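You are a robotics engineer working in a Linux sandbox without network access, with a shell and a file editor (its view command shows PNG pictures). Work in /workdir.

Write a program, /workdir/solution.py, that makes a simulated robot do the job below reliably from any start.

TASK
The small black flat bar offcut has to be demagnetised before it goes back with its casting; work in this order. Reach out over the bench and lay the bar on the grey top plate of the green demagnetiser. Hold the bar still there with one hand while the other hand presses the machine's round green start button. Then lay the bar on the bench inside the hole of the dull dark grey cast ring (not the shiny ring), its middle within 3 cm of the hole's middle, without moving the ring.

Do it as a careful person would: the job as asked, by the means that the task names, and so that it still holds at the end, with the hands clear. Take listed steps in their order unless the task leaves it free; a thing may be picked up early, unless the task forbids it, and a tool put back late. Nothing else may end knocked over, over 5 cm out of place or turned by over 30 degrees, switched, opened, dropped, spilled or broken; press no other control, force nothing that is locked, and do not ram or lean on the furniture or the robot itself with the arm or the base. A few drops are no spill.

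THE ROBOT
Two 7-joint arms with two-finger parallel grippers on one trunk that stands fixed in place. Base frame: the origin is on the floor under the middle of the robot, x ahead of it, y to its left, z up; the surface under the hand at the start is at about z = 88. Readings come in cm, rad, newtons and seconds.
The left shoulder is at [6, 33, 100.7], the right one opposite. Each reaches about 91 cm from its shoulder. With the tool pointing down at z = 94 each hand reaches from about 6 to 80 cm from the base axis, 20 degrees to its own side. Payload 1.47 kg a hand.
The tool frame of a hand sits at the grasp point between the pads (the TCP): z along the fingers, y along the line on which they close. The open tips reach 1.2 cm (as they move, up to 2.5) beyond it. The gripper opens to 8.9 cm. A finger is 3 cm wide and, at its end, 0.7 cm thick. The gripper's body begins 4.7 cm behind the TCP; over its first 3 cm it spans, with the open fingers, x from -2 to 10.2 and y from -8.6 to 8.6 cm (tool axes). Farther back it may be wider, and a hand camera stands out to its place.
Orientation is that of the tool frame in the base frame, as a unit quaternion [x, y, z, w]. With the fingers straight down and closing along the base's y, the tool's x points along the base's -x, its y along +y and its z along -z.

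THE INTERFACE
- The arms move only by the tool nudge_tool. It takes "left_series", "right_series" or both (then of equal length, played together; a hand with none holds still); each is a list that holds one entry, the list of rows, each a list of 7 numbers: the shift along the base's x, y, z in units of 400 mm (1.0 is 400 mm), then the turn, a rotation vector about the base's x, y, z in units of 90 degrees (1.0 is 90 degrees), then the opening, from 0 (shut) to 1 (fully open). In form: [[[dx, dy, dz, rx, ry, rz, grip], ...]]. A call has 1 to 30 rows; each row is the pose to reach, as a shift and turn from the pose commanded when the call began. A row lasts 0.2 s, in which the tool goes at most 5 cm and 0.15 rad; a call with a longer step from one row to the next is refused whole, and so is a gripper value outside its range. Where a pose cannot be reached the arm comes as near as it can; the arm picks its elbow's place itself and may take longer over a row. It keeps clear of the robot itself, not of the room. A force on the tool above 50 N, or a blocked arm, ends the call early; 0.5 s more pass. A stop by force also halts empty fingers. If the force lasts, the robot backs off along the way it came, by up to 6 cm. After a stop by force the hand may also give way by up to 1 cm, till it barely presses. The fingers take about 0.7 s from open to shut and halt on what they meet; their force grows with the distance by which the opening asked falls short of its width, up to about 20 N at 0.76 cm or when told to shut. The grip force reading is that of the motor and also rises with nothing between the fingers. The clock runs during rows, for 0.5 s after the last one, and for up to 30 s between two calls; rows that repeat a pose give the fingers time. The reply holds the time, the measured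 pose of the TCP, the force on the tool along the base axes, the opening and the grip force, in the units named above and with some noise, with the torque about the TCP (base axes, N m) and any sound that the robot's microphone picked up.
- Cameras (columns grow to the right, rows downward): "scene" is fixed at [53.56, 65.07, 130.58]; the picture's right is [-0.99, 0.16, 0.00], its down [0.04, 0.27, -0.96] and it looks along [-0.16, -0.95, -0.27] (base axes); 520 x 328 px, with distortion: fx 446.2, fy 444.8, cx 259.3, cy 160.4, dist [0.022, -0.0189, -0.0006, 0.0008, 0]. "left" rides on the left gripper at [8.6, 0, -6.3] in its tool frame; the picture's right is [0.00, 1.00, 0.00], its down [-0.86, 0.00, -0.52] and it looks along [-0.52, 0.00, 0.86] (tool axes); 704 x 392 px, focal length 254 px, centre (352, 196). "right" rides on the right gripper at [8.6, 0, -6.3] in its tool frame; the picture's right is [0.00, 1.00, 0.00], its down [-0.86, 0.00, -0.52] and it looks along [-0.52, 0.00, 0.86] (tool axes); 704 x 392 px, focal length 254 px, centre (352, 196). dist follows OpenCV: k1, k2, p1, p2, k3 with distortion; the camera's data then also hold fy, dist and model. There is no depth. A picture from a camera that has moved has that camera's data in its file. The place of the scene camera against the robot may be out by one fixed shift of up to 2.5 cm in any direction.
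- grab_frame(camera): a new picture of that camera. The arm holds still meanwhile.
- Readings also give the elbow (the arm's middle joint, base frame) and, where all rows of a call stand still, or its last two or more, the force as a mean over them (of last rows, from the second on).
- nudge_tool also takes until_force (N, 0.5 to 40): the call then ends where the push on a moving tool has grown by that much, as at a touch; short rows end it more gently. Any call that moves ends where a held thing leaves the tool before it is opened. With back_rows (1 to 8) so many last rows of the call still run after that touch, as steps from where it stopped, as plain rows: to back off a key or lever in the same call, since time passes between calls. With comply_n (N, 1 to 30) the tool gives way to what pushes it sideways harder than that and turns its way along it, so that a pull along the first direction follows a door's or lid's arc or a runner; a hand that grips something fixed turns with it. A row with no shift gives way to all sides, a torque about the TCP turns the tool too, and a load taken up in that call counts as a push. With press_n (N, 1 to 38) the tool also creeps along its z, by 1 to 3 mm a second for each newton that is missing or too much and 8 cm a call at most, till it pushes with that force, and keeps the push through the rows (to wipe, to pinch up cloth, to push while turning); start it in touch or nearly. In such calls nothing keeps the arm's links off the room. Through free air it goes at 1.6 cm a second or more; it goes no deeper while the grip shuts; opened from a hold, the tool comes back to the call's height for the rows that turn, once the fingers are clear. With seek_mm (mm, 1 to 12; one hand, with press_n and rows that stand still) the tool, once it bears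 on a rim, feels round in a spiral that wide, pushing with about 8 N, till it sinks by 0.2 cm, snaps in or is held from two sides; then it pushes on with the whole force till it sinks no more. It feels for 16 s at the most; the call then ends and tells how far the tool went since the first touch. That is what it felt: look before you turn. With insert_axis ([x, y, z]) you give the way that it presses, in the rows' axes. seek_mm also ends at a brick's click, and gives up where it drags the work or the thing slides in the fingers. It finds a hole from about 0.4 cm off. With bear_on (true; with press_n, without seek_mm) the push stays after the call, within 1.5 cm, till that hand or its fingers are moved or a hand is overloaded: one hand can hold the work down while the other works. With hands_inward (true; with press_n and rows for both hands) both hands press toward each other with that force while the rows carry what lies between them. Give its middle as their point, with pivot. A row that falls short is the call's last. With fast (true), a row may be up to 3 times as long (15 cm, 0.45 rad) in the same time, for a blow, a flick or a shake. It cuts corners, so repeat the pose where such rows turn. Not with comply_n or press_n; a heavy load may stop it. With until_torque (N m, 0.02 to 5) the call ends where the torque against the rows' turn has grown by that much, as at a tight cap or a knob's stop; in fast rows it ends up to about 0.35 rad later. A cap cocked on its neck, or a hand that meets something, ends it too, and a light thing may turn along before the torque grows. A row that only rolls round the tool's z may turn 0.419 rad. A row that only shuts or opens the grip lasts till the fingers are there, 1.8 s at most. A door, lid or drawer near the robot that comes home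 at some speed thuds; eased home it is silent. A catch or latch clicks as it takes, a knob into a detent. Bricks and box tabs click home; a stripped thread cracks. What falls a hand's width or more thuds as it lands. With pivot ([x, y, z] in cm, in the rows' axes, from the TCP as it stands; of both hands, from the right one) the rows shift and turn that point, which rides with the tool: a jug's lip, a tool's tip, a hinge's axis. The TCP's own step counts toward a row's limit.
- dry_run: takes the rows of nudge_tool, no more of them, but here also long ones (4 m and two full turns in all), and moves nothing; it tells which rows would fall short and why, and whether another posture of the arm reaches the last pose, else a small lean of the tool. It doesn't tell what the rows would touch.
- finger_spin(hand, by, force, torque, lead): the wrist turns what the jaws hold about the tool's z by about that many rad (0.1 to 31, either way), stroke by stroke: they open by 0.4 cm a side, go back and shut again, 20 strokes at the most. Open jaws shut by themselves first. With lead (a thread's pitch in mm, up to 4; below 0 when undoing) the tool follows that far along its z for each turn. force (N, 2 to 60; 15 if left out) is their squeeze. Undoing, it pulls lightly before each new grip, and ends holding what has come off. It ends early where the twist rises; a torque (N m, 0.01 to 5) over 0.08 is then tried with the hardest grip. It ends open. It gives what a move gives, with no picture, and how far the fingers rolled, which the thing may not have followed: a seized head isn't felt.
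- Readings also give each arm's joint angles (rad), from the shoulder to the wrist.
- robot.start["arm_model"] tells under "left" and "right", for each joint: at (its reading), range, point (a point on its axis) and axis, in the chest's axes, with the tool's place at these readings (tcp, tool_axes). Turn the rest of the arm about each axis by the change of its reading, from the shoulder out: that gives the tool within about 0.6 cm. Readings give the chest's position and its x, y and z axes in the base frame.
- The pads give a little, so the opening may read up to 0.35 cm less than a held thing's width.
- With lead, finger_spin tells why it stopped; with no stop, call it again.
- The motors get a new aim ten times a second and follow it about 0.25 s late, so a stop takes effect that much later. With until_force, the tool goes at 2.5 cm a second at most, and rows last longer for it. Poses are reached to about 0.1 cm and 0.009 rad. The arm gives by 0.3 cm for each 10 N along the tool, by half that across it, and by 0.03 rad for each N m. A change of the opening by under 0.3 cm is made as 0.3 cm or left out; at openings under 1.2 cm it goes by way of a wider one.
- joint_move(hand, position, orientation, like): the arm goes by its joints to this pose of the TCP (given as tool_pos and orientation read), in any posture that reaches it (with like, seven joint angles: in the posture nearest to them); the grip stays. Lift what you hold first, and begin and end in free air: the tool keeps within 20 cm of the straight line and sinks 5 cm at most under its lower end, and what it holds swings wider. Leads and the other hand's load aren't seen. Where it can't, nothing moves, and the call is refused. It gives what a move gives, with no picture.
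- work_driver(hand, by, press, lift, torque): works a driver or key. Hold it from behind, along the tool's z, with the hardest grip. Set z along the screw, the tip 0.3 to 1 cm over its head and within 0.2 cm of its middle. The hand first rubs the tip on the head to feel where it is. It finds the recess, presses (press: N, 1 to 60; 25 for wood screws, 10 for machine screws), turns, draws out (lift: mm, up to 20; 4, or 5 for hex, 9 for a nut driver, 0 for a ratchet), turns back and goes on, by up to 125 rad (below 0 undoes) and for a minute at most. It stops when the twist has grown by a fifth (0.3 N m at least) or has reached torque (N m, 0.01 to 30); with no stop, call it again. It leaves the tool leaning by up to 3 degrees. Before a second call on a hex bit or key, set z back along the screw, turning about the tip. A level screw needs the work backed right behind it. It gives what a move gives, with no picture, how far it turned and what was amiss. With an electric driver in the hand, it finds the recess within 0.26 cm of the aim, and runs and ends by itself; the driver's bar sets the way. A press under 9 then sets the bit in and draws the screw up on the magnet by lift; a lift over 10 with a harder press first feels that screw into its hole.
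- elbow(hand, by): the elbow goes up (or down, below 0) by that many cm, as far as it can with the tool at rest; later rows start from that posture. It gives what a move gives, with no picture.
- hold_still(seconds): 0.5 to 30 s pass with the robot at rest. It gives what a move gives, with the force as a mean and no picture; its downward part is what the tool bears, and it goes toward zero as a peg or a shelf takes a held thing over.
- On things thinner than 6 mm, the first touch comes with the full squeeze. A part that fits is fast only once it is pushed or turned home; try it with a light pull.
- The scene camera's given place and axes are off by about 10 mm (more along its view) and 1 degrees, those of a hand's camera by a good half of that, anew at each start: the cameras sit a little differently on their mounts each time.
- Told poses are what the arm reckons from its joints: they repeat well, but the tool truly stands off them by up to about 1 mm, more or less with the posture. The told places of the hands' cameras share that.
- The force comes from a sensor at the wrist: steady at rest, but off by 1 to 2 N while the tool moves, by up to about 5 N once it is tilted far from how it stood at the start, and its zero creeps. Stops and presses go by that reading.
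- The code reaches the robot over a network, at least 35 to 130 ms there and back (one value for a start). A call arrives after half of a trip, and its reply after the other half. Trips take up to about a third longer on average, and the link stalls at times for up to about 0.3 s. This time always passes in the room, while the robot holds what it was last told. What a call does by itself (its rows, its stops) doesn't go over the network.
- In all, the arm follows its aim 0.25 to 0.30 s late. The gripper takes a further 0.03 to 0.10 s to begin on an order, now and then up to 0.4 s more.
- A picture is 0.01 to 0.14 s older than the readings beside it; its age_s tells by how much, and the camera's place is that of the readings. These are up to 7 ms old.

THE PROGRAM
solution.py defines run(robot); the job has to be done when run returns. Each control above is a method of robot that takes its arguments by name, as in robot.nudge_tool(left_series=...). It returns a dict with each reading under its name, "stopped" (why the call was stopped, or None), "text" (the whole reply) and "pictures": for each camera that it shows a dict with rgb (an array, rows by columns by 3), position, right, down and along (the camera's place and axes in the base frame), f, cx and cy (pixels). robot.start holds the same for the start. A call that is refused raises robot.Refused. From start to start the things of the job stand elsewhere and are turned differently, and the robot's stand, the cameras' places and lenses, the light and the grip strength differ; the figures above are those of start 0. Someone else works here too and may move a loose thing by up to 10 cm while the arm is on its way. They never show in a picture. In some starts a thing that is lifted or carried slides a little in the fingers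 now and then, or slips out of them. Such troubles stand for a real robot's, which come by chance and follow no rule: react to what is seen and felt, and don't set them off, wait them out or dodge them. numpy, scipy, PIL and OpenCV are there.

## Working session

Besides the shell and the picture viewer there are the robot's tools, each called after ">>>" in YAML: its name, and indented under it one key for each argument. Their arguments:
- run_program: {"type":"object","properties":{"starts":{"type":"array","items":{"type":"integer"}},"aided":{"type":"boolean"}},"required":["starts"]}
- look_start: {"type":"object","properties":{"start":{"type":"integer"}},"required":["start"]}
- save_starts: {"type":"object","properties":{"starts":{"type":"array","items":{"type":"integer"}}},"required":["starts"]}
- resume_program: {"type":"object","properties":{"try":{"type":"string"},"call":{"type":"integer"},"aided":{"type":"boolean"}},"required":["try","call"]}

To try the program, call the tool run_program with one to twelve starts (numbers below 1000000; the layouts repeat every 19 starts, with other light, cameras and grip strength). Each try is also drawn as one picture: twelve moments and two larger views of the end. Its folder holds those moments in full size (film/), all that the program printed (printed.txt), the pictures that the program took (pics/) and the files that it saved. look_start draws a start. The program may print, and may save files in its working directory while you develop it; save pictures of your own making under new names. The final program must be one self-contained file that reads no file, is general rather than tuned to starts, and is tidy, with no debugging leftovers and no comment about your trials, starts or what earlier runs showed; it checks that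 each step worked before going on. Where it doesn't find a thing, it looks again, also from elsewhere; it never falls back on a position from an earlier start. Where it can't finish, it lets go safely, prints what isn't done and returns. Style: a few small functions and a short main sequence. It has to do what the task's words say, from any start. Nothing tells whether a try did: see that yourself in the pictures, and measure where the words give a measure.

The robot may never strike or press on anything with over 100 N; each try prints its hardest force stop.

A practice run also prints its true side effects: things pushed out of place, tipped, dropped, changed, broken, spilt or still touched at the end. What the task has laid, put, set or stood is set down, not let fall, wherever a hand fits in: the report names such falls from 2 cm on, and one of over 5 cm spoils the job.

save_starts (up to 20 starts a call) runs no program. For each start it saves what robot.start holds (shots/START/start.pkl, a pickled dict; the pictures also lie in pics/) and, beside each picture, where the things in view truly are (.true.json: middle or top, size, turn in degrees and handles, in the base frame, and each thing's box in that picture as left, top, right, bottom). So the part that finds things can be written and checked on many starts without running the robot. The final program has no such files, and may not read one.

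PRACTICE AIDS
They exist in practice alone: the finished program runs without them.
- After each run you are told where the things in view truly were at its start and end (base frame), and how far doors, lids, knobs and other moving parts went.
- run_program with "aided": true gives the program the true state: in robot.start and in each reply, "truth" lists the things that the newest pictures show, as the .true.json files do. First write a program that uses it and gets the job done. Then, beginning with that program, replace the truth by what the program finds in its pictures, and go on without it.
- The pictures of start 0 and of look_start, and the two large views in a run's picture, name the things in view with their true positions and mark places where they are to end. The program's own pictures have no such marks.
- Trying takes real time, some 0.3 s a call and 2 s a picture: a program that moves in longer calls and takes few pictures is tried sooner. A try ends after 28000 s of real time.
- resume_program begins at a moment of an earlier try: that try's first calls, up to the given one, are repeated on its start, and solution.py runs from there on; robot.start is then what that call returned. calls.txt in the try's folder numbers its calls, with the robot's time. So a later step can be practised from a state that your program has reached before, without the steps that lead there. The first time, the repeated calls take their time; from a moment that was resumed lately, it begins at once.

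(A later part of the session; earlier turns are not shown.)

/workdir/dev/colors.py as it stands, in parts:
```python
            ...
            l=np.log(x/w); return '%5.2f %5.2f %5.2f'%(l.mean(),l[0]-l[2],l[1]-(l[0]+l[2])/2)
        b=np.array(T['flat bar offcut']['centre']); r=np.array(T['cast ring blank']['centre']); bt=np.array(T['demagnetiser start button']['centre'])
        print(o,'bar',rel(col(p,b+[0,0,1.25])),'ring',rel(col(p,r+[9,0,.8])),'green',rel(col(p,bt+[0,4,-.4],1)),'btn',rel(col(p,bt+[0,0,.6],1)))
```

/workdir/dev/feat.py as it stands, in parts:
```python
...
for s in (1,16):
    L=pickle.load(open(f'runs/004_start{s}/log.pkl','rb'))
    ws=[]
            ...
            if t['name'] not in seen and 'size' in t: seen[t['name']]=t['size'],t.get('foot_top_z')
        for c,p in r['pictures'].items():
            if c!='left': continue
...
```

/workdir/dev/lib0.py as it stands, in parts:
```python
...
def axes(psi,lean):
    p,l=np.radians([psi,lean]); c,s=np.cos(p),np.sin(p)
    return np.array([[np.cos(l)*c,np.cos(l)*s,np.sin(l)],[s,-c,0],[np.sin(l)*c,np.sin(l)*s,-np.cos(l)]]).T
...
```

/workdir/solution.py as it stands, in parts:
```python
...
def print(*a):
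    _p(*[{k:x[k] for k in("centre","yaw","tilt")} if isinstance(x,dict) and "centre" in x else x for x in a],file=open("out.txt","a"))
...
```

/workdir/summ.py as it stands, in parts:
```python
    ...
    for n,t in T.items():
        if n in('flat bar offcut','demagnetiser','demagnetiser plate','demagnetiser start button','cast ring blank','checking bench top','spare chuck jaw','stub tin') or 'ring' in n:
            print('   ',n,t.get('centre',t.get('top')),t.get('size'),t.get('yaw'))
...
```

View /workdir/v/a.png

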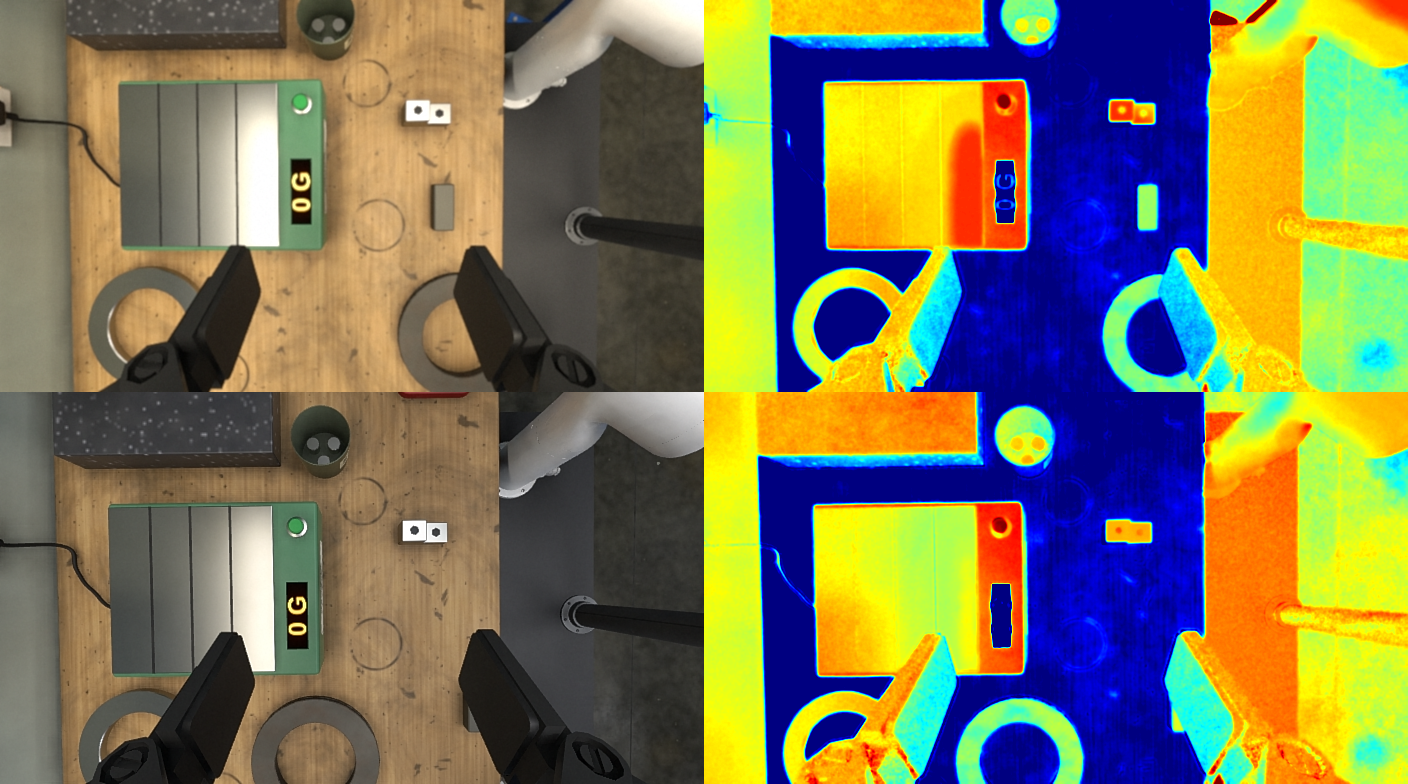

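```bash
cd /workdir; cat > dev/p1_see.py <<'E'
"""Demagnetise the flat bar offcut, then lay it inside the cast ring.

The left hand looks, carries and holds the bar; the right hand presses the start button.
Lengths are in cm, angles in degrees, places in the base frame.
"""
import itertools
from collections import namedtuple

import cv2
import numpy as np
from scipy.optimize import least_squares, minimize
from scipy.spatial import cKDTree
from scipy.spatial.transform import Rotation

BENCH = 88.0
BAR_LENGTH, BAR_SIDES = 8.0, (3.5, 2.5)
RING_RADII, RING_TOP = (6.9, 11.0), BENCH + 1.6
MACHINE_SIZE, PLATE_SIDE, PANEL_DEPTH = (31.0, 26.0), 23.6, 6.0
PLATE_TOP, BUTTON_TOP = BENCH + 7.4, BENCH + 8.4
WORK_AREA = (12.0, 90.0), (-48.0, 48.0)
FULL_OPENING = 8.9
UP = np.array([0.0, 0.0, 1.0])

Bar = namedtuple("Bar", "middle yaw width base top")
Machine = namedtuple("Machine", "plate yaw button")


class Setback(Exception):
    """A step did not work out."""


# ---------------------------------------------------------------- geometry

def direction(angle):
    return np.stack([np.cos(np.radians(angle)), np.sin(np.radians(angle))], -1)


def turned(xy, angle):
    c, s = np.cos(np.radians(angle)), np.sin(np.radians(angle))
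    return np.stack([c * xy[..., 0] - s * xy[..., 1], s * xy[..., 0] + c * xy[..., 1]], -1)


def at_height(xy, z):
    return np.concatenate([xy, np.broadcast_to(z, xy.shape[:-1])[..., None]], -1)


def grid(xs, ys, step):
    return np.stack(np.meshgrid(np.arange(*xs, step), np.arange(*ys, step)), -1)


def tool_axes(heading, lean):
    """Tool frame with the camera toward `heading` and the fingers tipped that way by `lean`."""
    ahead, (c, s) = np.append(direction(heading), 0), direction(lean)
    x, z = c * ahead + s * UP, s * ahead - c * UP
    return np.column_stack([x, np.cross(z, x), z])


def tip_length(opening):
    """How far the fingertips reach beyond the TCP; they swing on 5.5 cm links."""
    return np.sqrt(5.5 ** 2 - (opening / 2 - 0.9) ** 2) - 3.0


def finger_points(opening, side):
    return np.array([(x, side * (opening / 2 + out * min(0.7 + 0.55 * back, 4.2)), tip_length(opening) - back)
                     for x in (-1.5, 0, 1.5) for back in np.arange(0, 7.1, 0.5) for out in (0, 0.33, 0.67, 1)])


# ---------------------------------------------------------------- seeing

class View:
    """A hand-camera picture whose pixels hold (lightness, coolness, greenness) against bare wood."""

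    def __init__(self, picture, hand):
        self.rgb, self.f = picture["rgb"], picture["f"]
        self.centre = np.array([picture["cx"], picture["cy"]]) - 0.5
        self.told_axes = np.column_stack([picture[k] for k in ("right", "down", "along")])
        self.told_place = np.array(picture["position"])
        self.fingers = [hand.pos + finger_points(hand.opening, side) @ hand.axes.T for side in (-1, 1)]
        self.mount(np.zeros(6))

    def mount(self, error):
        self.place = self.told_place + self.told_axes @ error[:3]
        self.axes = self.told_axes @ Rotation.from_rotvec(error[3:]).as_matrix()

    def develop(self, wood):
        r, g, b = cv2.split(np.log((cv2.GaussianBlur(np.float32(self.rgb), (0, 0), 0.7) + 4) / np.float32(wood + 4)))
        self.tone = cv2.merge([(r + g + b) / 3, b - r, g - (r + b) / 2])
        self.tone[self.cover(self.fingers, 7)] = np.nan
        return self

    def pixels(self, points):
        p = (points - self.place) @ self.axes
        return self.centre + self.f * p[..., :2] / np.maximum(p[..., 2:], 0.5)

    def on_level(self, pixels, z):
        rays = at_height((pixels - self.centre) / self.f, 1.0) @ self.axes.T
        return (self.place + rays * (z - self.place[2]) / rays[..., 2:])[..., :2]

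    def cover(self, bodies, margin):
        """Mask of the pixels that these convex bodies hide."""
        mask = np.zeros(self.rgb.shape[:2], np.uint8)
        for body in bodies:
            cv2.fillConvexPoly(mask, cv2.convexHull(np.int32(self.pixels(body.reshape(-1, 3)))), 1)
        return cv2.dilate(mask, np.ones((2 * margin + 1,) * 2, np.uint8)) > 0

    def sample(self, points, image=None):
        """The image (by default the tones) at these points in space; NaN where they are not seen."""
        image = self.tone if image is None else np.float32(image)
        uv = np.float32(self.pixels(points)).reshape(-1, 2)
        rows = np.resize(uv, (len(uv) // 1000 + 1, 1000, 2))
        values = cv2.remap(image, rows, None, cv2.INTER_LINEAR, borderValue=(np.nan,) * 4)
        return values.reshape(-1, 3)[:len(uv)].reshape(points.shape)


def seen_mean(values, axis):
    """Mean of the values that are seen, NaN if that is under a third of them."""
    seen = np.isfinite(values)
    mean = np.where(seen, values, 0).sum(axis) / np.maximum(seen.sum(axis), 1)
    return np.where(seen.mean(axis) > 0.33, mean, np.nan)


def is_wood(tone):
    return (np.abs(tone[..., 1]) < 0.2) & (np.abs(tone[..., 2]) < 0.12) & (tone[..., 0] > -1.2)


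def wood_colour(views):
    points = at_height(grid((25, 50), (-25, 25), 0.5), BENCH)
    colours = np.concatenate([view.sample(points, view.rgb).reshape(-1, 3) for view in views])
    colours = colours[colours.sum(1) > 90]
    warmth = colours[:, 0] / (colours[:, 2] + 1)
    return np.median(colours[warmth > np.percentile(warmth, 30)], axis=0)


def grain_matches(first, second):
    """Pixel pairs at which two views show the same mark on the bench."""
    step, half, reach = 0.15, 14, 20
    floor = grid(*WORK_AREA, step)
    maps, bare = [], []
    for view in (first, second):
        tone = view.sample(at_height(floor, BENCH))
        light = np.nan_to_num(tone[..., 0])
        maps.append(np.pad(cv2.GaussianBlur(light, (0, 0), 1) - cv2.GaussianBlur(light, (0, 0), 6), half + reach))
        bare.append(cv2.erode(np.uint8(is_wood(tone)), np.ones((2 * half + 9,) * 2, np.uint8), borderValue=0))
    marks = cv2.goodFeaturesToTrack(maps[0], 120, 0.01, half, mask=np.pad(bare[0] & bare[1], half + reach), blockSize=9)
    pairs = []
    for u, v in np.int32([] if marks is None else marks[:, 0]):
        patch, around = (m[v - r:v + r + 1, u - r:u + r + 1] for m, r in zip(maps, (half, half + reach)))
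        fit = cv2.resize(cv2.matchTemplate(around, patch, cv2.TM_CCOEFF_NORMED), None, fx=5, fy=5, interpolation=cv2.INTER_CUBIC)
        _, best, _, where = cv2.minMaxLoc(fit)
        if best > 0.65:
            xy = floor[v - half - reach, u - half - reach]
            shift = step * ((np.array(where) - 2) / 5 - reach)
            pairs.append([first.pixels(at_height(xy, BENCH)), second.pixels(at_height(xy + shift, BENCH))])
    return np.reshape(pairs, (-1, 2, 2))


def camera_error(views):
    """How the camera is shifted and turned on its mount: the bench must look alike from all views."""
    pairs = [(a, b, grain_matches(a, b)) for a, b in itertools.combinations(views, 2)]

    def misfit(error):
        for view in views:
            view.mount(error)
        gaps = [(a.on_level(m[:, 0], BENCH) - b.on_level(m[:, 1], BENCH)).ravel() for a, b, m in pairs]
        return np.concatenate(gaps + [0.03 * error[:3], 2 * error[3:]])

    fit = least_squares(misfit, np.zeros(6), loss="soft_l1", f_scale=0.05, x_scale=[1, 1, 1, 0.02, 0.02, 0.02])
    if np.sum(np.abs(misfit(fit.x)) < 0.15) < 60:
        raise Setback("the bench's grain is too faint to check the camera by")
    return fit.x


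def find_machine(views):
    """The plate is the big hole in the green housing, the button its greenest spot."""
    step = 0.2
    floor = grid(*WORK_AREA, step)

    def greenness(z):
        return np.ma.median(np.ma.masked_invalid([v.sample(at_height(floor, z))[..., 2] for v in views]), 0).filled(0)

    def biggest(mask):
        count, labels, stats, _ = cv2.connectedComponentsWithStats(np.uint8(mask))
        if count < 2:
            raise Setback("the demagnetiser is not in sight")
        return labels == 1 + np.argmax(stats[1:, cv2.CC_STAT_AREA])

    green = greenness(PLATE_TOP) > 0.14
    housing = np.zeros(green.shape, np.uint8)
    cv2.fillConvexPoly(housing, cv2.convexHull(cv2.findNonZero(np.uint8(biggest(green)))), 1)
    plate = biggest(cv2.morphologyEx(housing & ~green, cv2.MORPH_OPEN, np.ones((15, 15), np.uint8)))
    middle, sides, yaw = cv2.minAreaRect(np.float32(floor[plate]))
    vivid = greenness(BUTTON_TOP) * housing
    cap = floor[biggest(vivid > max(0.42, 0.7 * cv2.blur(vivid, (5, 5)).max()))]
    if np.abs(np.array(sides) - PLATE_SIDE).max() > 2.5 or not 1.5 < len(cap) * step ** 2 < 7:
        raise Setback("the demagnetiser's plate and button are not clear to see")
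    button = cap.mean(0)
    yaw = max(yaw + 90 * np.arange(4), key=lambda a: direction(a) @ (middle - button))
    return Machine(np.array(middle), (yaw + 180) % 360 - 180, button)


def refine(score, start, steps):
    simplex = np.vstack([start, start + np.diag(steps)])
    fit = minimize(lambda p: -score(p[None])[0], start, method="Nelder-Mead",
                   options={"initial_simplex": simplex, "xatol": 0.01, "fatol": 1e-3})
    return fit.x, -fit.fun


def ring_scores(views, middles, gap):
    """How well a grey band of the ring's size stands out from the wood around each middle."""
    spokes = direction(np.arange(0, 360, 7.5))
    inner, outer = RING_RADII
    radii = np.array([inner + gap, outer - gap, inner - gap, outer + gap])
    points = at_height(middles[:, None, None] + radii[:, None, None] * spokes, RING_TOP)
    grey = np.stack([np.clip(view.sample(points)[..., 1] / 0.35, 0, 1) for view in views], -1)
    steps = seen_mean(grey[:, :2] - grey[:, 2:], -1) if len(views) < 3 else np.ma.masked_invalid(grey[:, :2] - grey[:, 2:]).mean(-1).filled(np.nan)
    return np.nan_to_num(seen_mean(steps, -1)).min(-1)


def find_ring(views, area=WORK_AREA):
    """Middle of the cast ring: of the rings in sight, the one whose grey is dull and brownish, not steel blue."""
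    middles = grid(*area, 0.8).reshape(-1, 2)
    scores = ring_scores(views, middles, 0.9)
    rings = []
    while scores.max() > 0.4 and len(rings) < 3:
        rough = middles[scores.argmax()]
        scores[np.linalg.norm(middles - rough, axis=1) < 12] = 0
        middle, _ = refine(lambda m: ring_scores(views, m, 0.25), rough, [0.4, 0.4])
        band = at_height(middle + np.mean(RING_RADII) * direction(np.arange(0, 360, 5)), RING_TOP)
        rings.append((np.nanmedian([view.sample(band)[:, 1] for view in views]), middle))
    DEBUG('rings', rings)
    if not rings or min(ring[0] for ring in rings) > 0.5:
        raise Setback("the cast ring is not in sight")
    return min(rings, key=lambda ring: ring[0])[1]


def bar_scores(views, poses, width, gap):
    """How well an even grey face of the bar's size, edged all round, shows at each (x, y, z, yaw)."""
    half, run = np.array([BAR_LENGTH, width]) / 2, np.linspace(-0.75, 0.75, 6)
    normals = direction(np.arange(0, 360, 90))[:, None]
    rim = half * (normals + run[:, None] * turned(normals, 90))
    face = half * np.stack(np.meshgrid(run, np.linspace(-0.5, 0.5, 4)), -1)
    local = np.stack([rim - gap * normals, rim + gap * normals, face])
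    x = poses[:, None, None, None]
    points = at_height(x[..., :2] + turned(local, x[..., 3]), x[..., 2])
    scores = []
    for view in views:
        inner, outer, middle = np.moveaxis(view.sample(points), 1, 0)
        edges = np.tanh(np.linalg.norm(seen_mean(inner - outer, 2) / (0.8, 0.35, 0.3), axis=-1))
        middle = middle.reshape(len(poses), -1, 3)
        mean = seen_mean(middle, 1)
        uneven = seen_mean(np.linalg.norm((middle - mean[:, None]) / (0.8, 0.35, 0.3), axis=-1), 1)
        off_colour = np.maximum(np.abs(mean - (-0.45, 0.45, -0.04)) - (0.5, 0.1, 0.05), 0) @ (1, 4, 4)
        scores.append((edges.mean(1) + edges.min(1)) / 2 - 1.5 * uneven - off_colour)
    return np.nan_to_num(np.ma.masked_invalid(scores).mean(0).filled(np.nan), nan=-1)


def on_machine(machine, xy, margin=0.0):
    local = turned(xy - machine.plate, -machine.yaw) + (PANEL_DEPTH / 2, 0)
    return (np.abs(local) < np.array(MACHINE_SIZE) / 2 + margin).all(-1)


def find_bar(views, machine, area=WORK_AREA):
    """The bar, lying on either of its long faces on the bench or on the machine."""
    spots = grid(*area, 0.6).reshape(-1, 2)
    bases = np.where(on_machine(machine, spots), PLATE_TOP, BENCH)
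    found = []
    for width, height in (BAR_SIDES, BAR_SIDES[::-1]):
        tops = at_height(spots, bases + height)
        tones = np.array([view.sample(tops) for view in views])
        seen = np.isfinite(tones[..., 0])
        grey = (np.abs(tones - (-0.45, 0.45, -0.04)) < (0.6, 0.15, 0.08)).all(-1)
        tops = tops[grey.sum(0) > 0.6 * seen.sum(0)]
        poses = np.array([(*top, yaw) for top in tops for yaw in range(0, 180, 10)]).reshape(-1, 4)
        if len(poses):
            scores = np.concatenate([bar_scores(views, part, width, 0.6) for part in np.array_split(poses, len(poses) // 4000 + 1)])
            for pose in poses[np.argsort(-scores)[:3]]:
                found.append(fit_bar(views, Bar(pose[:2], pose[3], width, pose[2] - height, pose[2])))
    DEBUG('bars', [(np.round(b.middle, 1), round(b.yaw), b.width, b.base, round(s, 2)) for b, s in found])
    bar, score = max(found, key=lambda item: item[1], default=(None, 0))
    if score < 0.3:
        raise Setback("the bar is not in sight")
    return bar


def fit_bar(views, bar):
    """The bar's place made exact, and how well the pictures bear it out."""
    def score(p):
        return bar_scores(views, np.insert(p, 2, bar.top, axis=1), bar.width, 0.3)

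    pose, best = refine(score, np.append(bar.middle, bar.yaw), [0.3, 0.3, 4])
    return bar._replace(middle=pose[:2], yaw=pose[2]), best
E
cat > dev/test_see.py <<'E'
import pickle,sys,time,types,warnings
exec(open('dev/p1_see.py').read())
np.set_printoptions(precision=2,suppress=True,linewidth=200)
V='-v' in sys.argv
def DEBUG(*a):
    if V: print('     ',str(a).replace('np.float64','').replace('np.float32','').replace('array',''))
for d in [a for a in sys.argv[1:] if a!='-v']:
    L=[r for r in pickle.load(open(d+'/log.pkl','rb')) if 'left' in r['pictures']]
    vs=[View(r['pictures']['left'],types.SimpleNamespace(pos=r['tool'][0],axes=r['tool'][1],opening=r['tool'][2])) for r in L]
    T={t['name']:t for r in L[:4] for t in r['truth']}
    t0=time.time(); wood=wood_colour(vs[:4]); [v.develop(wood) for v in vs]
    e=camera_error(vs[:4]); t1=time.time()
    for v in vs: v.mount(e); v.develop(wood)
    m=find_machine(vs[:4]); t2=time.time(); r=find_ring(vs[:4]); t3=time.time(); b=find_bar(vs[:4],m); t4=time.time()
    print(d,'err',e[:3],np.degrees(e[3:]),'plate',m.plate-T['demagnetiser plate']['top'][:2],round(m.yaw,1),'btn',m.button-T['demagnetiser start button']['centre'][:2],'ring',r-T['cast ring blank']['centre'][:2],'bar',b.middle-T['flat bar offcut']['centre'][:2],round(b.yaw,1),'t',np.diff([t0,t1,t2,t3,t4]))
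    o=[]
    for v,r in list(zip(vs,L))[4:8]:
        t={t['name']:t for t in r['truth']}['flat bar offcut']
        f,s=fit_bar([v],b._replace(middle=np.array(t['centre'][:2])+.2,yaw=t['yaw']+2)); o.append('%s %.1f s%.2f'%(f.middle-t['centre'][:2],f.yaw-t['yaw'],s))
    print('    ',' | '.join(o))
E
python3 dev/test_see.py -v runs/004_start*
```

```text
Traceback (most recent call last):
  File "/workdir/dev/test_see.py", line 14, in <module>
    m=find_machine(vs[:4]); t2=time.time(); r=find_ring(vs[:4]); t3=time.time(); b=find_bar(vs[:4],m); t4=time.time()
  File "<string>", line 195, in find_machine
Setback: the demagnetiser's plate and button are not clear to see
```

```bash
cd /workdir; sed -i 's/^    if np.abs(np.array(sides) - PLATE_SIDE)/    DEBUG(sides, len(cap) * step ** 2); cv2.imwrite("v\/a.png", np.hstack([np.uint8(green) * 100 + np.uint8(plate) * 255, np.uint8(np.clip(vivid * 255, 0, 255))]))\n&/' dev/p1_see.py; python3 dev/test_see.py -v runs/004_start1 2>&1 | head -2
```

```text
      ((21.400001525878906, 20.79999542236328), 3.3200000000000007)
Traceback (most recent call last):
```

View /workdir/v/a.png

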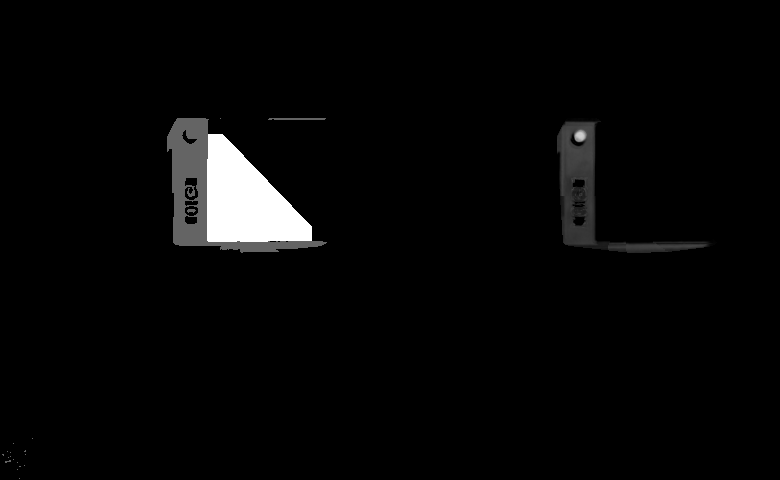

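```bash
cd /workdir; python3 - <<'E'
s=open('dev/p1_see.py').read()
a=s.index('def find_machine'); b=s.index('def refine')
s=s[:a]+'''def biggest_patch(mask):
    count, labels, stats, _ = cv2.connectedComponentsWithStats(np.uint8(mask))
    return labels == (1 + np.argmax(stats[1:, cv2.CC_STAT_AREA]) if count > 1 else -1)


def find_machine(views):
    """The green front panel gives the machine's place; the button is the panel's greenest spot."""
    step = 0.2
    floor = grid(*WORK_AREA, step)

    def tones(xy, z):
        return np.ma.masked_invalid([view.sample(at_height(xy, z)) for view in views])

    green = np.uint8(tones(floor, PLATE_TOP)[..., 2].min(0).filled(0) > 0.14)
    green = cv2.morphologyEx(green, cv2.MORPH_CLOSE, np.ones((21, 21), np.uint8))
    panel = biggest_patch(cv2.morphologyEx(green, cv2.MORPH_OPEN, np.ones((15, 15), np.uint8)))
    vivid = np.ma.median(tones(floor, BUTTON_TOP)[..., 2], 0).filled(0) * panel
    cap = floor[biggest_patch(vivid > max(0.42, 0.7 * cv2.blur(vivid, (5, 5)).max()))]
    if not 1.5 < len(cap) * step ** 2 < 7:
        raise Setback("the demagnetiser's button is not in sight")
    middle, sides, yaw = cv2.minAreaRect(np.float32(floor[panel]))
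    DEBUG(sides, len(cap) * step ** 2)
    if abs(max(sides) - MACHINE_SIZE[1]) > 2.5:
        raise Setback("the demagnetiser's panel is not clear to see")
    yaw += 90 * (sides[0] > sides[1])
    beside = grid((8, 24), (-9, 9), 1)
    yaw = max(yaw, yaw - 180, key=lambda a: tones(middle + turned(beside, a), PLATE_TOP)[..., 1].clip(0, 0.4).mean())
    return Machine(middle + direction(yaw) * (min(sides) + PLATE_SIDE) / 2, yaw, cap.mean(0))


'''+s[b:]
open('dev/p1_see.py','w').write(s)
E
python3 dev/test_see.py -v runs/004_start* | cut -c1-330
```

```text
      ((24.80000114440918, 6.600002288818359), 3.3200000000000007)
      ('rings', [((0.48272812), ([78.32, 16.26])), ((0.3882996), ([23.73, 17.11]))])
      ('bars', [(([27.3, -5.3]), 90, 3.5, (88.0), (0.66)), (([27.4, -5.3]), 90, 3.5, (88.0), (0.66)), (([27.3, -5.3]), 90, 3.5, (88.0), (0.66)), (([27.5, -5. ]), 98, 2.5, (88.0), (0.34)), (([27.5, -5. ]), 83, 2.5, (88.0), (0.35)), (([27.5, -5. ]), 98, 2.5, (88.0), (0.34))])
runs/004_start1 err [-0.04  0.31 -0.44] [ 0.02 -0.7   0.17] plate [-0.3  0.2] 0.0 btn [-0.08  0.13] ring [ 0.03 -0.09] bar [0.16 0.04] 90.3 t [0.37 0.12 0.49 3.72]
     [ 0.02 -0.06] 0.2 s0.72 | [ 0.09 -0.09] -0.0 s0.67 | [0.06 0.01] 0.9 s0.52 | [ 0.08 -0.01] 1.5 s0.36
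      ((24.600000381469727, 6.600002288818359), 3.7200000000000006)
      ('rings', [((0.5125307), ([78.16, 20.75])), ((0.39724088), ([44.41, 22.18]))])
      ('bars', [(([21.3,  3.3]), 91, 3.5, (88.0), (0.67)), (([21.3,  3.3]), 90, 3.5, (88.0), (0.67)), (([21.3,  3.3]), 90, 3.5, (88.0), (0.67)), (([21.8,  3.5]), 96, 2.5, (88.0), (0.39)), (([21.7,  3.6]), 82, 2.5, (88.0), (0.38)), (([21.7,  3.5]), 98, 2.5, (88.0), (0.39))])
runs/004_start11 err [-0.23  0.3   0.09] [-0.06 -1.06  0.27] plate [-0.5  0.1] 0.0 btn [-0.2   0.08] ring [-0.09 -0.12] bar [0.09 0.01] 90.5 t [0.3  0.13 0.47 3.67]
     [-0.04 -0.  ] -0.1 s0.75 | [-0.04 -0.04] 1.1 s0.69 | [ 0.02 -0.03] 0.8 s0.69 | [-0.1   0.03] -0.2 s0.77
      ((25.0, 7.400001525878906), 3.3600000000000008)
      ('rings', [((0.5274925), ([83.08, 15.83])), ((0.40039128), ([30.13,  9.52]))])
      ('bars', [(([ 43.5, -24.9]), 89, 3.5, (88.0), (0.67)), (([ 43.5, -24.9]), 89, 3.5, (88.0), (0.67)), (([ 43.5, -24.9]), 89, 3.5, (88.0), (0.67)), (([ 43.2, -24.2]), 99, 2.5, (88.0), (0.35)), (([ 43.2, -24.2]), 99, 2.5, (88.0), (0.35)), (([ 43.2, -24.2]), 82, 2.5, (88.0), (0.34))])
runs/004_start13 err [-0.01 -0.26 -0.22] [-0.29 -0.46  0.63] plate [-0.5  0.1] 0.0 btn [-0.27 -0.06] ring [-0.07 -0.08] bar [-0.24 -0.03] 89.3 t [0.31 0.12 0.48 3.77]
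     [-0.07  0.07] -0.8 s0.68 | [-0.    0.02] 0.3 s0.66 | [-0.03 -0.  ] -0.7 s0.62 | [0.2 0.2] 2.0 s-1.00
      ((24.600000381469727, 6.600002288818359), 3.8400000000000007)
      ('rings', [((0.49996132), ([78.08, 21.21])), ((0.39076164), ([48.68, 22.79]))])
      ('bars', [(([21.4, 13.7]), 90, 3.5, (88.0), (0.7)), (([21.4, 13.7]), 90, 3.5, (88.0), (0.7)), (([21.4, 13.7]), 89, 3.5, (88.0), (0.7)), (([21.8, 13.9]), 92, 2.5, (88.0), (0.51)), (([21.8, 13.9]), 84, 2.5, (88.0), (0.51)), (([21.8, 13.8]), 95, 2.5, (88.0), (0.51))])
runs/004_start16 err [-0.19  0.74  0.3 ] [0.35 0.18 0.63] plate [-0.5  0.3] 0.0 btn [-0.2   0.24] ring [-0.02 -0.11] bar [0.22 0.09] 89.3 t [0.29 0.12 0.48 3.33]
     [0.   0.04] 0.1 s0.74 | [0.03 0.02] -0.7 s0.67 | [0.02 0.03] 1.4 s0.48 | [-0.   -0.11] 1.6 s0.21
      ((25.0, 7.600002288818359), 3.6000000000000005)
      ('rings', [((0.48789984), ([83.05, 15.94])), ((0.4237873), ([32.03,  2.37]))])
      ('bars', [(([ 26.4, -19.2]), 92, 3.5, (88.0), (0.63)), (([ 26.4, -19.2]), 91, 3.5, (88.0), (0.63)), (([ 26.4, -19.1]), 91, 3.5, (88.0), (0.63)), (([ 26.7, -18.6]), 87, 2.5, (88.0), (0.3)), (([ 26.7, -18.6]), 85, 2.5, (88.0), (0.31)), (([ 26.7, -18.7]), 91, 2.5, (88.0), (0.3))])
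runs/004_start5 err [ 0.31 -0.12 -0.21] [ 0.21 -0.13 -0.15] plate [-0.3  0.1] 0.0 btn [-0.15 -0.03] ring [-0.07 -0.13] bar [ 0.01 -0.05] 91.1 t [0.29 0.11 0.45 2.89]
     [-0.04 -0.09] 0.4 s0.70 | [ 0.21 -0.15] 2.1 s0.62 | [ 0.16 -0.09] -2.1 s0.66 | [0.2 0.2] 2.0 s-1.00
      ((24.799999237060547, 6.600002288818359), 3.5200000000000005)
      ('rings', [((0.5120088), ([78.12, 20.8 ])), ((0.40626335), ([37.59, 18.78]))])
      ('bars', [(([ 33. , -23.7]), 90, 3.5, (88.0), (0.69)), (([ 33. , -23.7]), 90, 3.5, (88.0), (0.69)), (([ 33. , -23.7]), 90, 3.5, (88.0), (0.69)), (([ 33., -23.]), 99, 2.5, (88.0), (0.37)), (([ 33. , -22.9]), 99, 2.5, (88.0), (0.38)), (([ 33., -23.]), 80, 2.5, (88.0), (0.38))])
runs/004_start9 err [ 0.14 -0.94 -0.26] [-0.63 -0.31 -0.08] plate [-0.5  0. ] 0.0 btn [-0.14  0.04] ring [-0.11 -0.22] bar [-0.02  0.04] 90.2 t [0.33 0.12 0.47 3.74]
     [ 0.14 -0.09] 0.9 s0.67 | [ 0.06 -0.15] -0.1 s0.66 | [0.1  0.29] 3.5 s-0.38 | [ 0.08 -0.11] 0.3 s0.66
```

```bash
cd /workdir; cat > dev/disp.py <<'E'
import pickle,sys,time,types,glob
exec(open('dev/p1_see.py').read())
rows=[]
for d in sorted(glob.glob('runs/004_start*')):
    L=pickle.load(open(d+'/log.pkl','rb')); T={t['name']:t for r in L for t in r['truth']}
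    row=[]
    for r in L:
        if 'right' not in r['pictures']: continue
        v=View(r['pictures']['right'],types.SimpleNamespace(pos=r['tool'][0],axes=r['tool'][1],opening=0))
        g=grid((-13,13),(-5,5),.08); P=np.array(T['demagnetiser plate']['top'][:2])+(-15.2,0)+np.stack([-g[...,1],-g[...,0]],-1)
        row.append(np.nan_to_num(v.sample(at_height(P,PLATE_TOP),v.rgb)).astype('u1'))
    rows.append(np.hstack(row))
cv2.imwrite('v/a.png',np.vstack(rows)[...,::-1])
E
python3 dev/disp.py; grep -E "move right" runs/004_start1/out.txt | sed -E 's/ err [0-9.]+//; s/ q \[.*\] t/ t/' | cut -c1-220; cat runs/004_start1/calls.txt | sed -n 20,24p | cut -c1-200
```

```text
move right [ 24. -44. 122.] 180.0 0.0 -> [ 23.97 -44.07 121.98] F [0.1, -0.1, -0.1] w 0.0 gf 20.2 stop None t 2.0 []
move right [ 46. -23. 106.] 180 0 -> [ 46.06 -23.12 105.99] F [0.2, -0.5, 0.1] w 0.0 gf 20.3 stop None t 33.5 []
move right [ 50. -21. 100.] 180 0 -> [ 50.   -20.89 100.  ] F [0.2, -0.6, 0.1] w 0.0 gf 19.9 stop None t 34.6 []
move right [ 50.  -21.   97.5] 180 0 -> [ 49.99 -20.96  98.39] F [-0.7, -0.2, 3.5] w 0.0 gf 21.5 stop stopped in row 9 (right hand): the force on the tool changed by as much as was asked; the  t 37.0 []
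move right [ 46. -23. 106.] 180 0 -> [ 45.92 -23.01 105.85] F [0.0, -0.3, -0.2] w 0.0 gf 20.7 stop None t 38.3 []
move right [ 24. -44. 122.] 180 0 -> [ 23.99 -43.95 122.05] F [-0.3, 0.0, 0.0] w 0.0 gf 19.9 stop None t 48.6 []
20 20.3 s grab_frame
21 22.0 s nudge_tool
22 22.1 s grab_frame
23 24.6 s nudge_tool
24 24.7 s grab_frame
```

View /workdir/v/a.png

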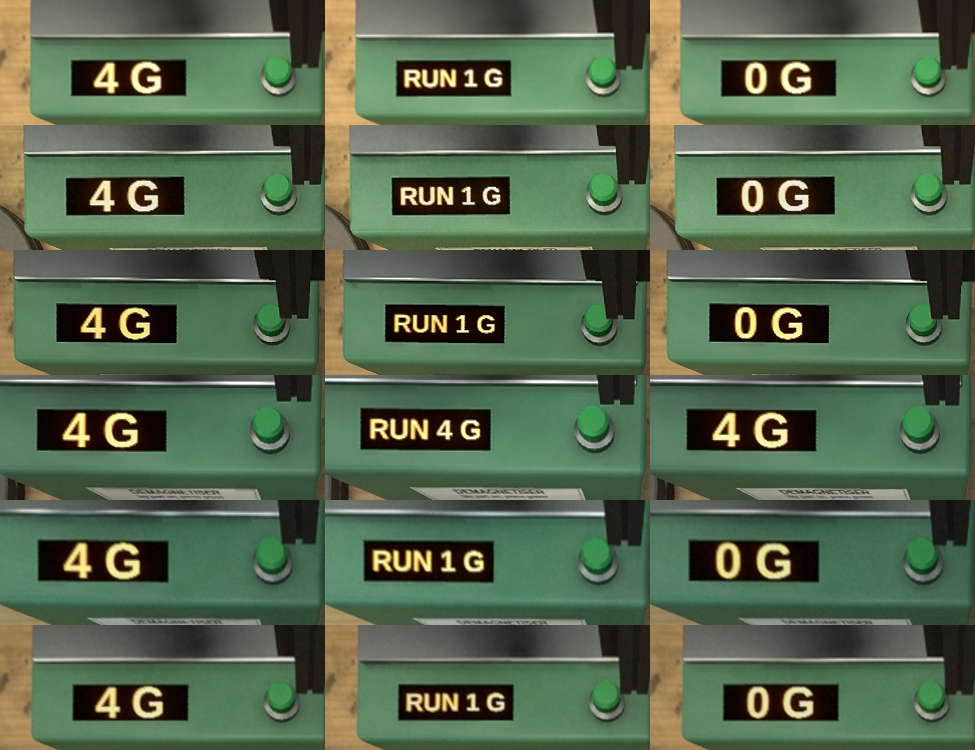

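```bash
cd /workdir; for s in 1 11 13 16 5 9; do echo == $s; grep -B3 -A0 -m1 "move right \[ *[45][0-9]\. -[12][0-9]\. 106" runs/004_start$s/out.txt | sed -E 's/ err [0-9.]+//; s/ q \[.*\] t/ t/; s/stop stopped in row ([0-9]+).* t /row \1 t /' | cut -c1-200|head -3; done; python3 - <<'E'
import pickle
for s in (16,1):
  for r in pickle.load(open(f'/workdir/runs/004_start{s}/log.pkl','rb'))[9:15]:
    print(s,list(r['pictures']),[(t['centre'],t['tilt'],t['foot_top_z']) for t in r['truth'] if t['name']=='flat bar offcut'])
E
sed -n '/^move right \[ 50. -16. 100/,+8p' runs/004_start16/out.txt | sed -E 's/ err [0-9.]+//; s/ q \[.*\] t/ t/' | cut -c1-170
```

```text
== 1
BAR {'centre': [62.8, -10.3, 99.7], 'yaw': 145.0, 'tilt': 0}
move left [ 62.49 -10.04  96.6 ] -35 20 -> [ 62.56 -10.11  98.52] F [0.5, 0.0, -2.6] w 3.48 gf 27.7 row 9 t 30.9 []
BAR {'centre': [62.9, -10.4, 96.7], 'yaw': 145.0, 'tilt': 0}
== 11
BAR {'centre': [62.9, -5.3, 99.7], 'yaw': 145.0, 'tilt': 0}
move left [62.49 -5.07 96.6 ] -35 20 -> [62.55 -5.07 98.6 ] F [-0.5, 0.3, -2.6] w 3.47 gf 28.2 row 9 t 38.0 []
BAR {'centre': [62.9, -5.3, 96.7], 'yaw': 145.0, 'tilt': 0}
== 13
BAR {'centre': [67.7, -10.1, 99.7], 'yaw': 55.0, 'tilt': 0}
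move left [ 67.52 -10.    95.73] -35 20 -> [67.6  -9.98 97.69] F [-0.4, -0.3, -2.5] w 8.01 gf 27.3 row 9 t 29.8 []
BAR {'centre': [67.7, -10.1, 96.7], 'yaw': 55.0, 'tilt': 0}
== 16
BAR {'centre': [62.9, -5.3, 99.3], 'yaw': 145.0, 'tilt': 1}
move left [62.55 -5.09 96.58] -35 20 -> [62.51 -4.99 98.98] F [0.1, 0.0, -4.7] w 3.46 gf 27.5 row 8 t 33.0 []
BAR {'centre': [62.9, -5.3, 96.7], 'yaw': 145.0, 'tilt': 0}
== 5
BAR {'centre': [67.7, -10.1, 99.7], 'yaw': 55.0, 'tilt': 0}
move left [ 67.52 -10.01  95.76] -35 20 -> [ 67.56 -10.02  97.67] F [-0.6, 0.2, -2.2] w 8.0 gf 22.0 row 9 t 30.3 []
BAR {'centre': [67.7, -10.2, 96.6], 'yaw': 55.0, 'tilt': 0}
== 9
BAR {'centre': [62.9, -5.4, 99.6], 'yaw': 145.0, 'tilt': 0}
move left [62.5  -5.01 96.55] -35 20 -> [62.54 -5.01 98.59] F [0.2, 0.7, -2.6] w 3.47 gf 28.2 row 9 t 36.5 []
BAR {'centre': [63.0, -5.4, 96.7], 'yaw': 145.0, 'tilt': 0}
16 ['left'] [([21.2, 13.6, 99.7], 0, [98.5, 101.0])]
16 ['left'] [([62.9, -5.3, 99.3], 1, [98.0, 100.6])]
16 ['left'] [([62.9, -5.3, 96.7], 0, [95.4, 97.9])]
16 ['right'] [([62.9, -5.3, 96.8], 0, [95.5, 98.0])]
16 ['right'] [([62.9, -5.3, 96.8], 0, [95.5, 98.0])]
16 ['right'] [([62.9, -5.3, 96.8], 0, [95.5, 98.0])]
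1 ['left'] [([27.1, -5.2, 99.7], 0, [98.4, 101.0])]
1 ['left'] [([62.8, -10.3, 99.7], 0, [98.4, 101.0])]
1 ['left'] [([62.9, -10.4, 96.7], 0, [95.4, 97.9])]
1 ['right'] [([62.9, -10.3, 96.7], 0, [95.4, 97.9])]
1 ['right'] [([62.9, -10.3, 96.7], 0, [95.4, 97.9])]
1 ['right'] [([62.9, -10.3, 96.7], 0, [95.4, 97.9])]
move right [ 50. -16. 100.] 180 0 -> [ 49.98 -16.05 100.  ] F [-0.1, 0.3, 0.2] w 0.0 gf 18.9 stop None t 37.6 []
move right [ 50.  -16.   97.5] 180 0 -> [ 50.04 -15.99  98.42] F [-0.8, 0.3, 3.2] w 0.0 gf 21.8 stop stopped in row 9 (right hand): the force on the tool changed by as mu
    ['heard: click']
move right [ 46. -18. 106.] 180 0 -> [ 45.9  -17.99 105.86] F [0.0, 0.0, 0.1] w 0.0 gf 18.9 stop None t 41.2 []
move right [ 24. -44. 122.] 180 0 -> [ 24.09 -44.01 122.01] F [0.3, 0.1, 0.4] w 0.0 gf 19.4 stop None t 51.5 []
move left [ 62.54  -5.03 102.04] -35 20 -> [ 62.52  -4.98 102.04] F [0.2, 0.4, -4.8] w 3.46 gf 27.8 stop None t 53.1 []
move left [ 48.7   22.9  102.04] -35 20 -> [ 48.74  22.9  102.03] F [0.1, -0.2, -4.6] w 3.46 gf 28.3 stop None t 56.5 []
BAR {'centre': [49.1, 22.6, 99.7], 'yaw': 145.0, 'tilt': 1}
RING {'centre': [48.7, 22.9, 88.8], 'yaw': 90.0, 'tilt': 0}
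```

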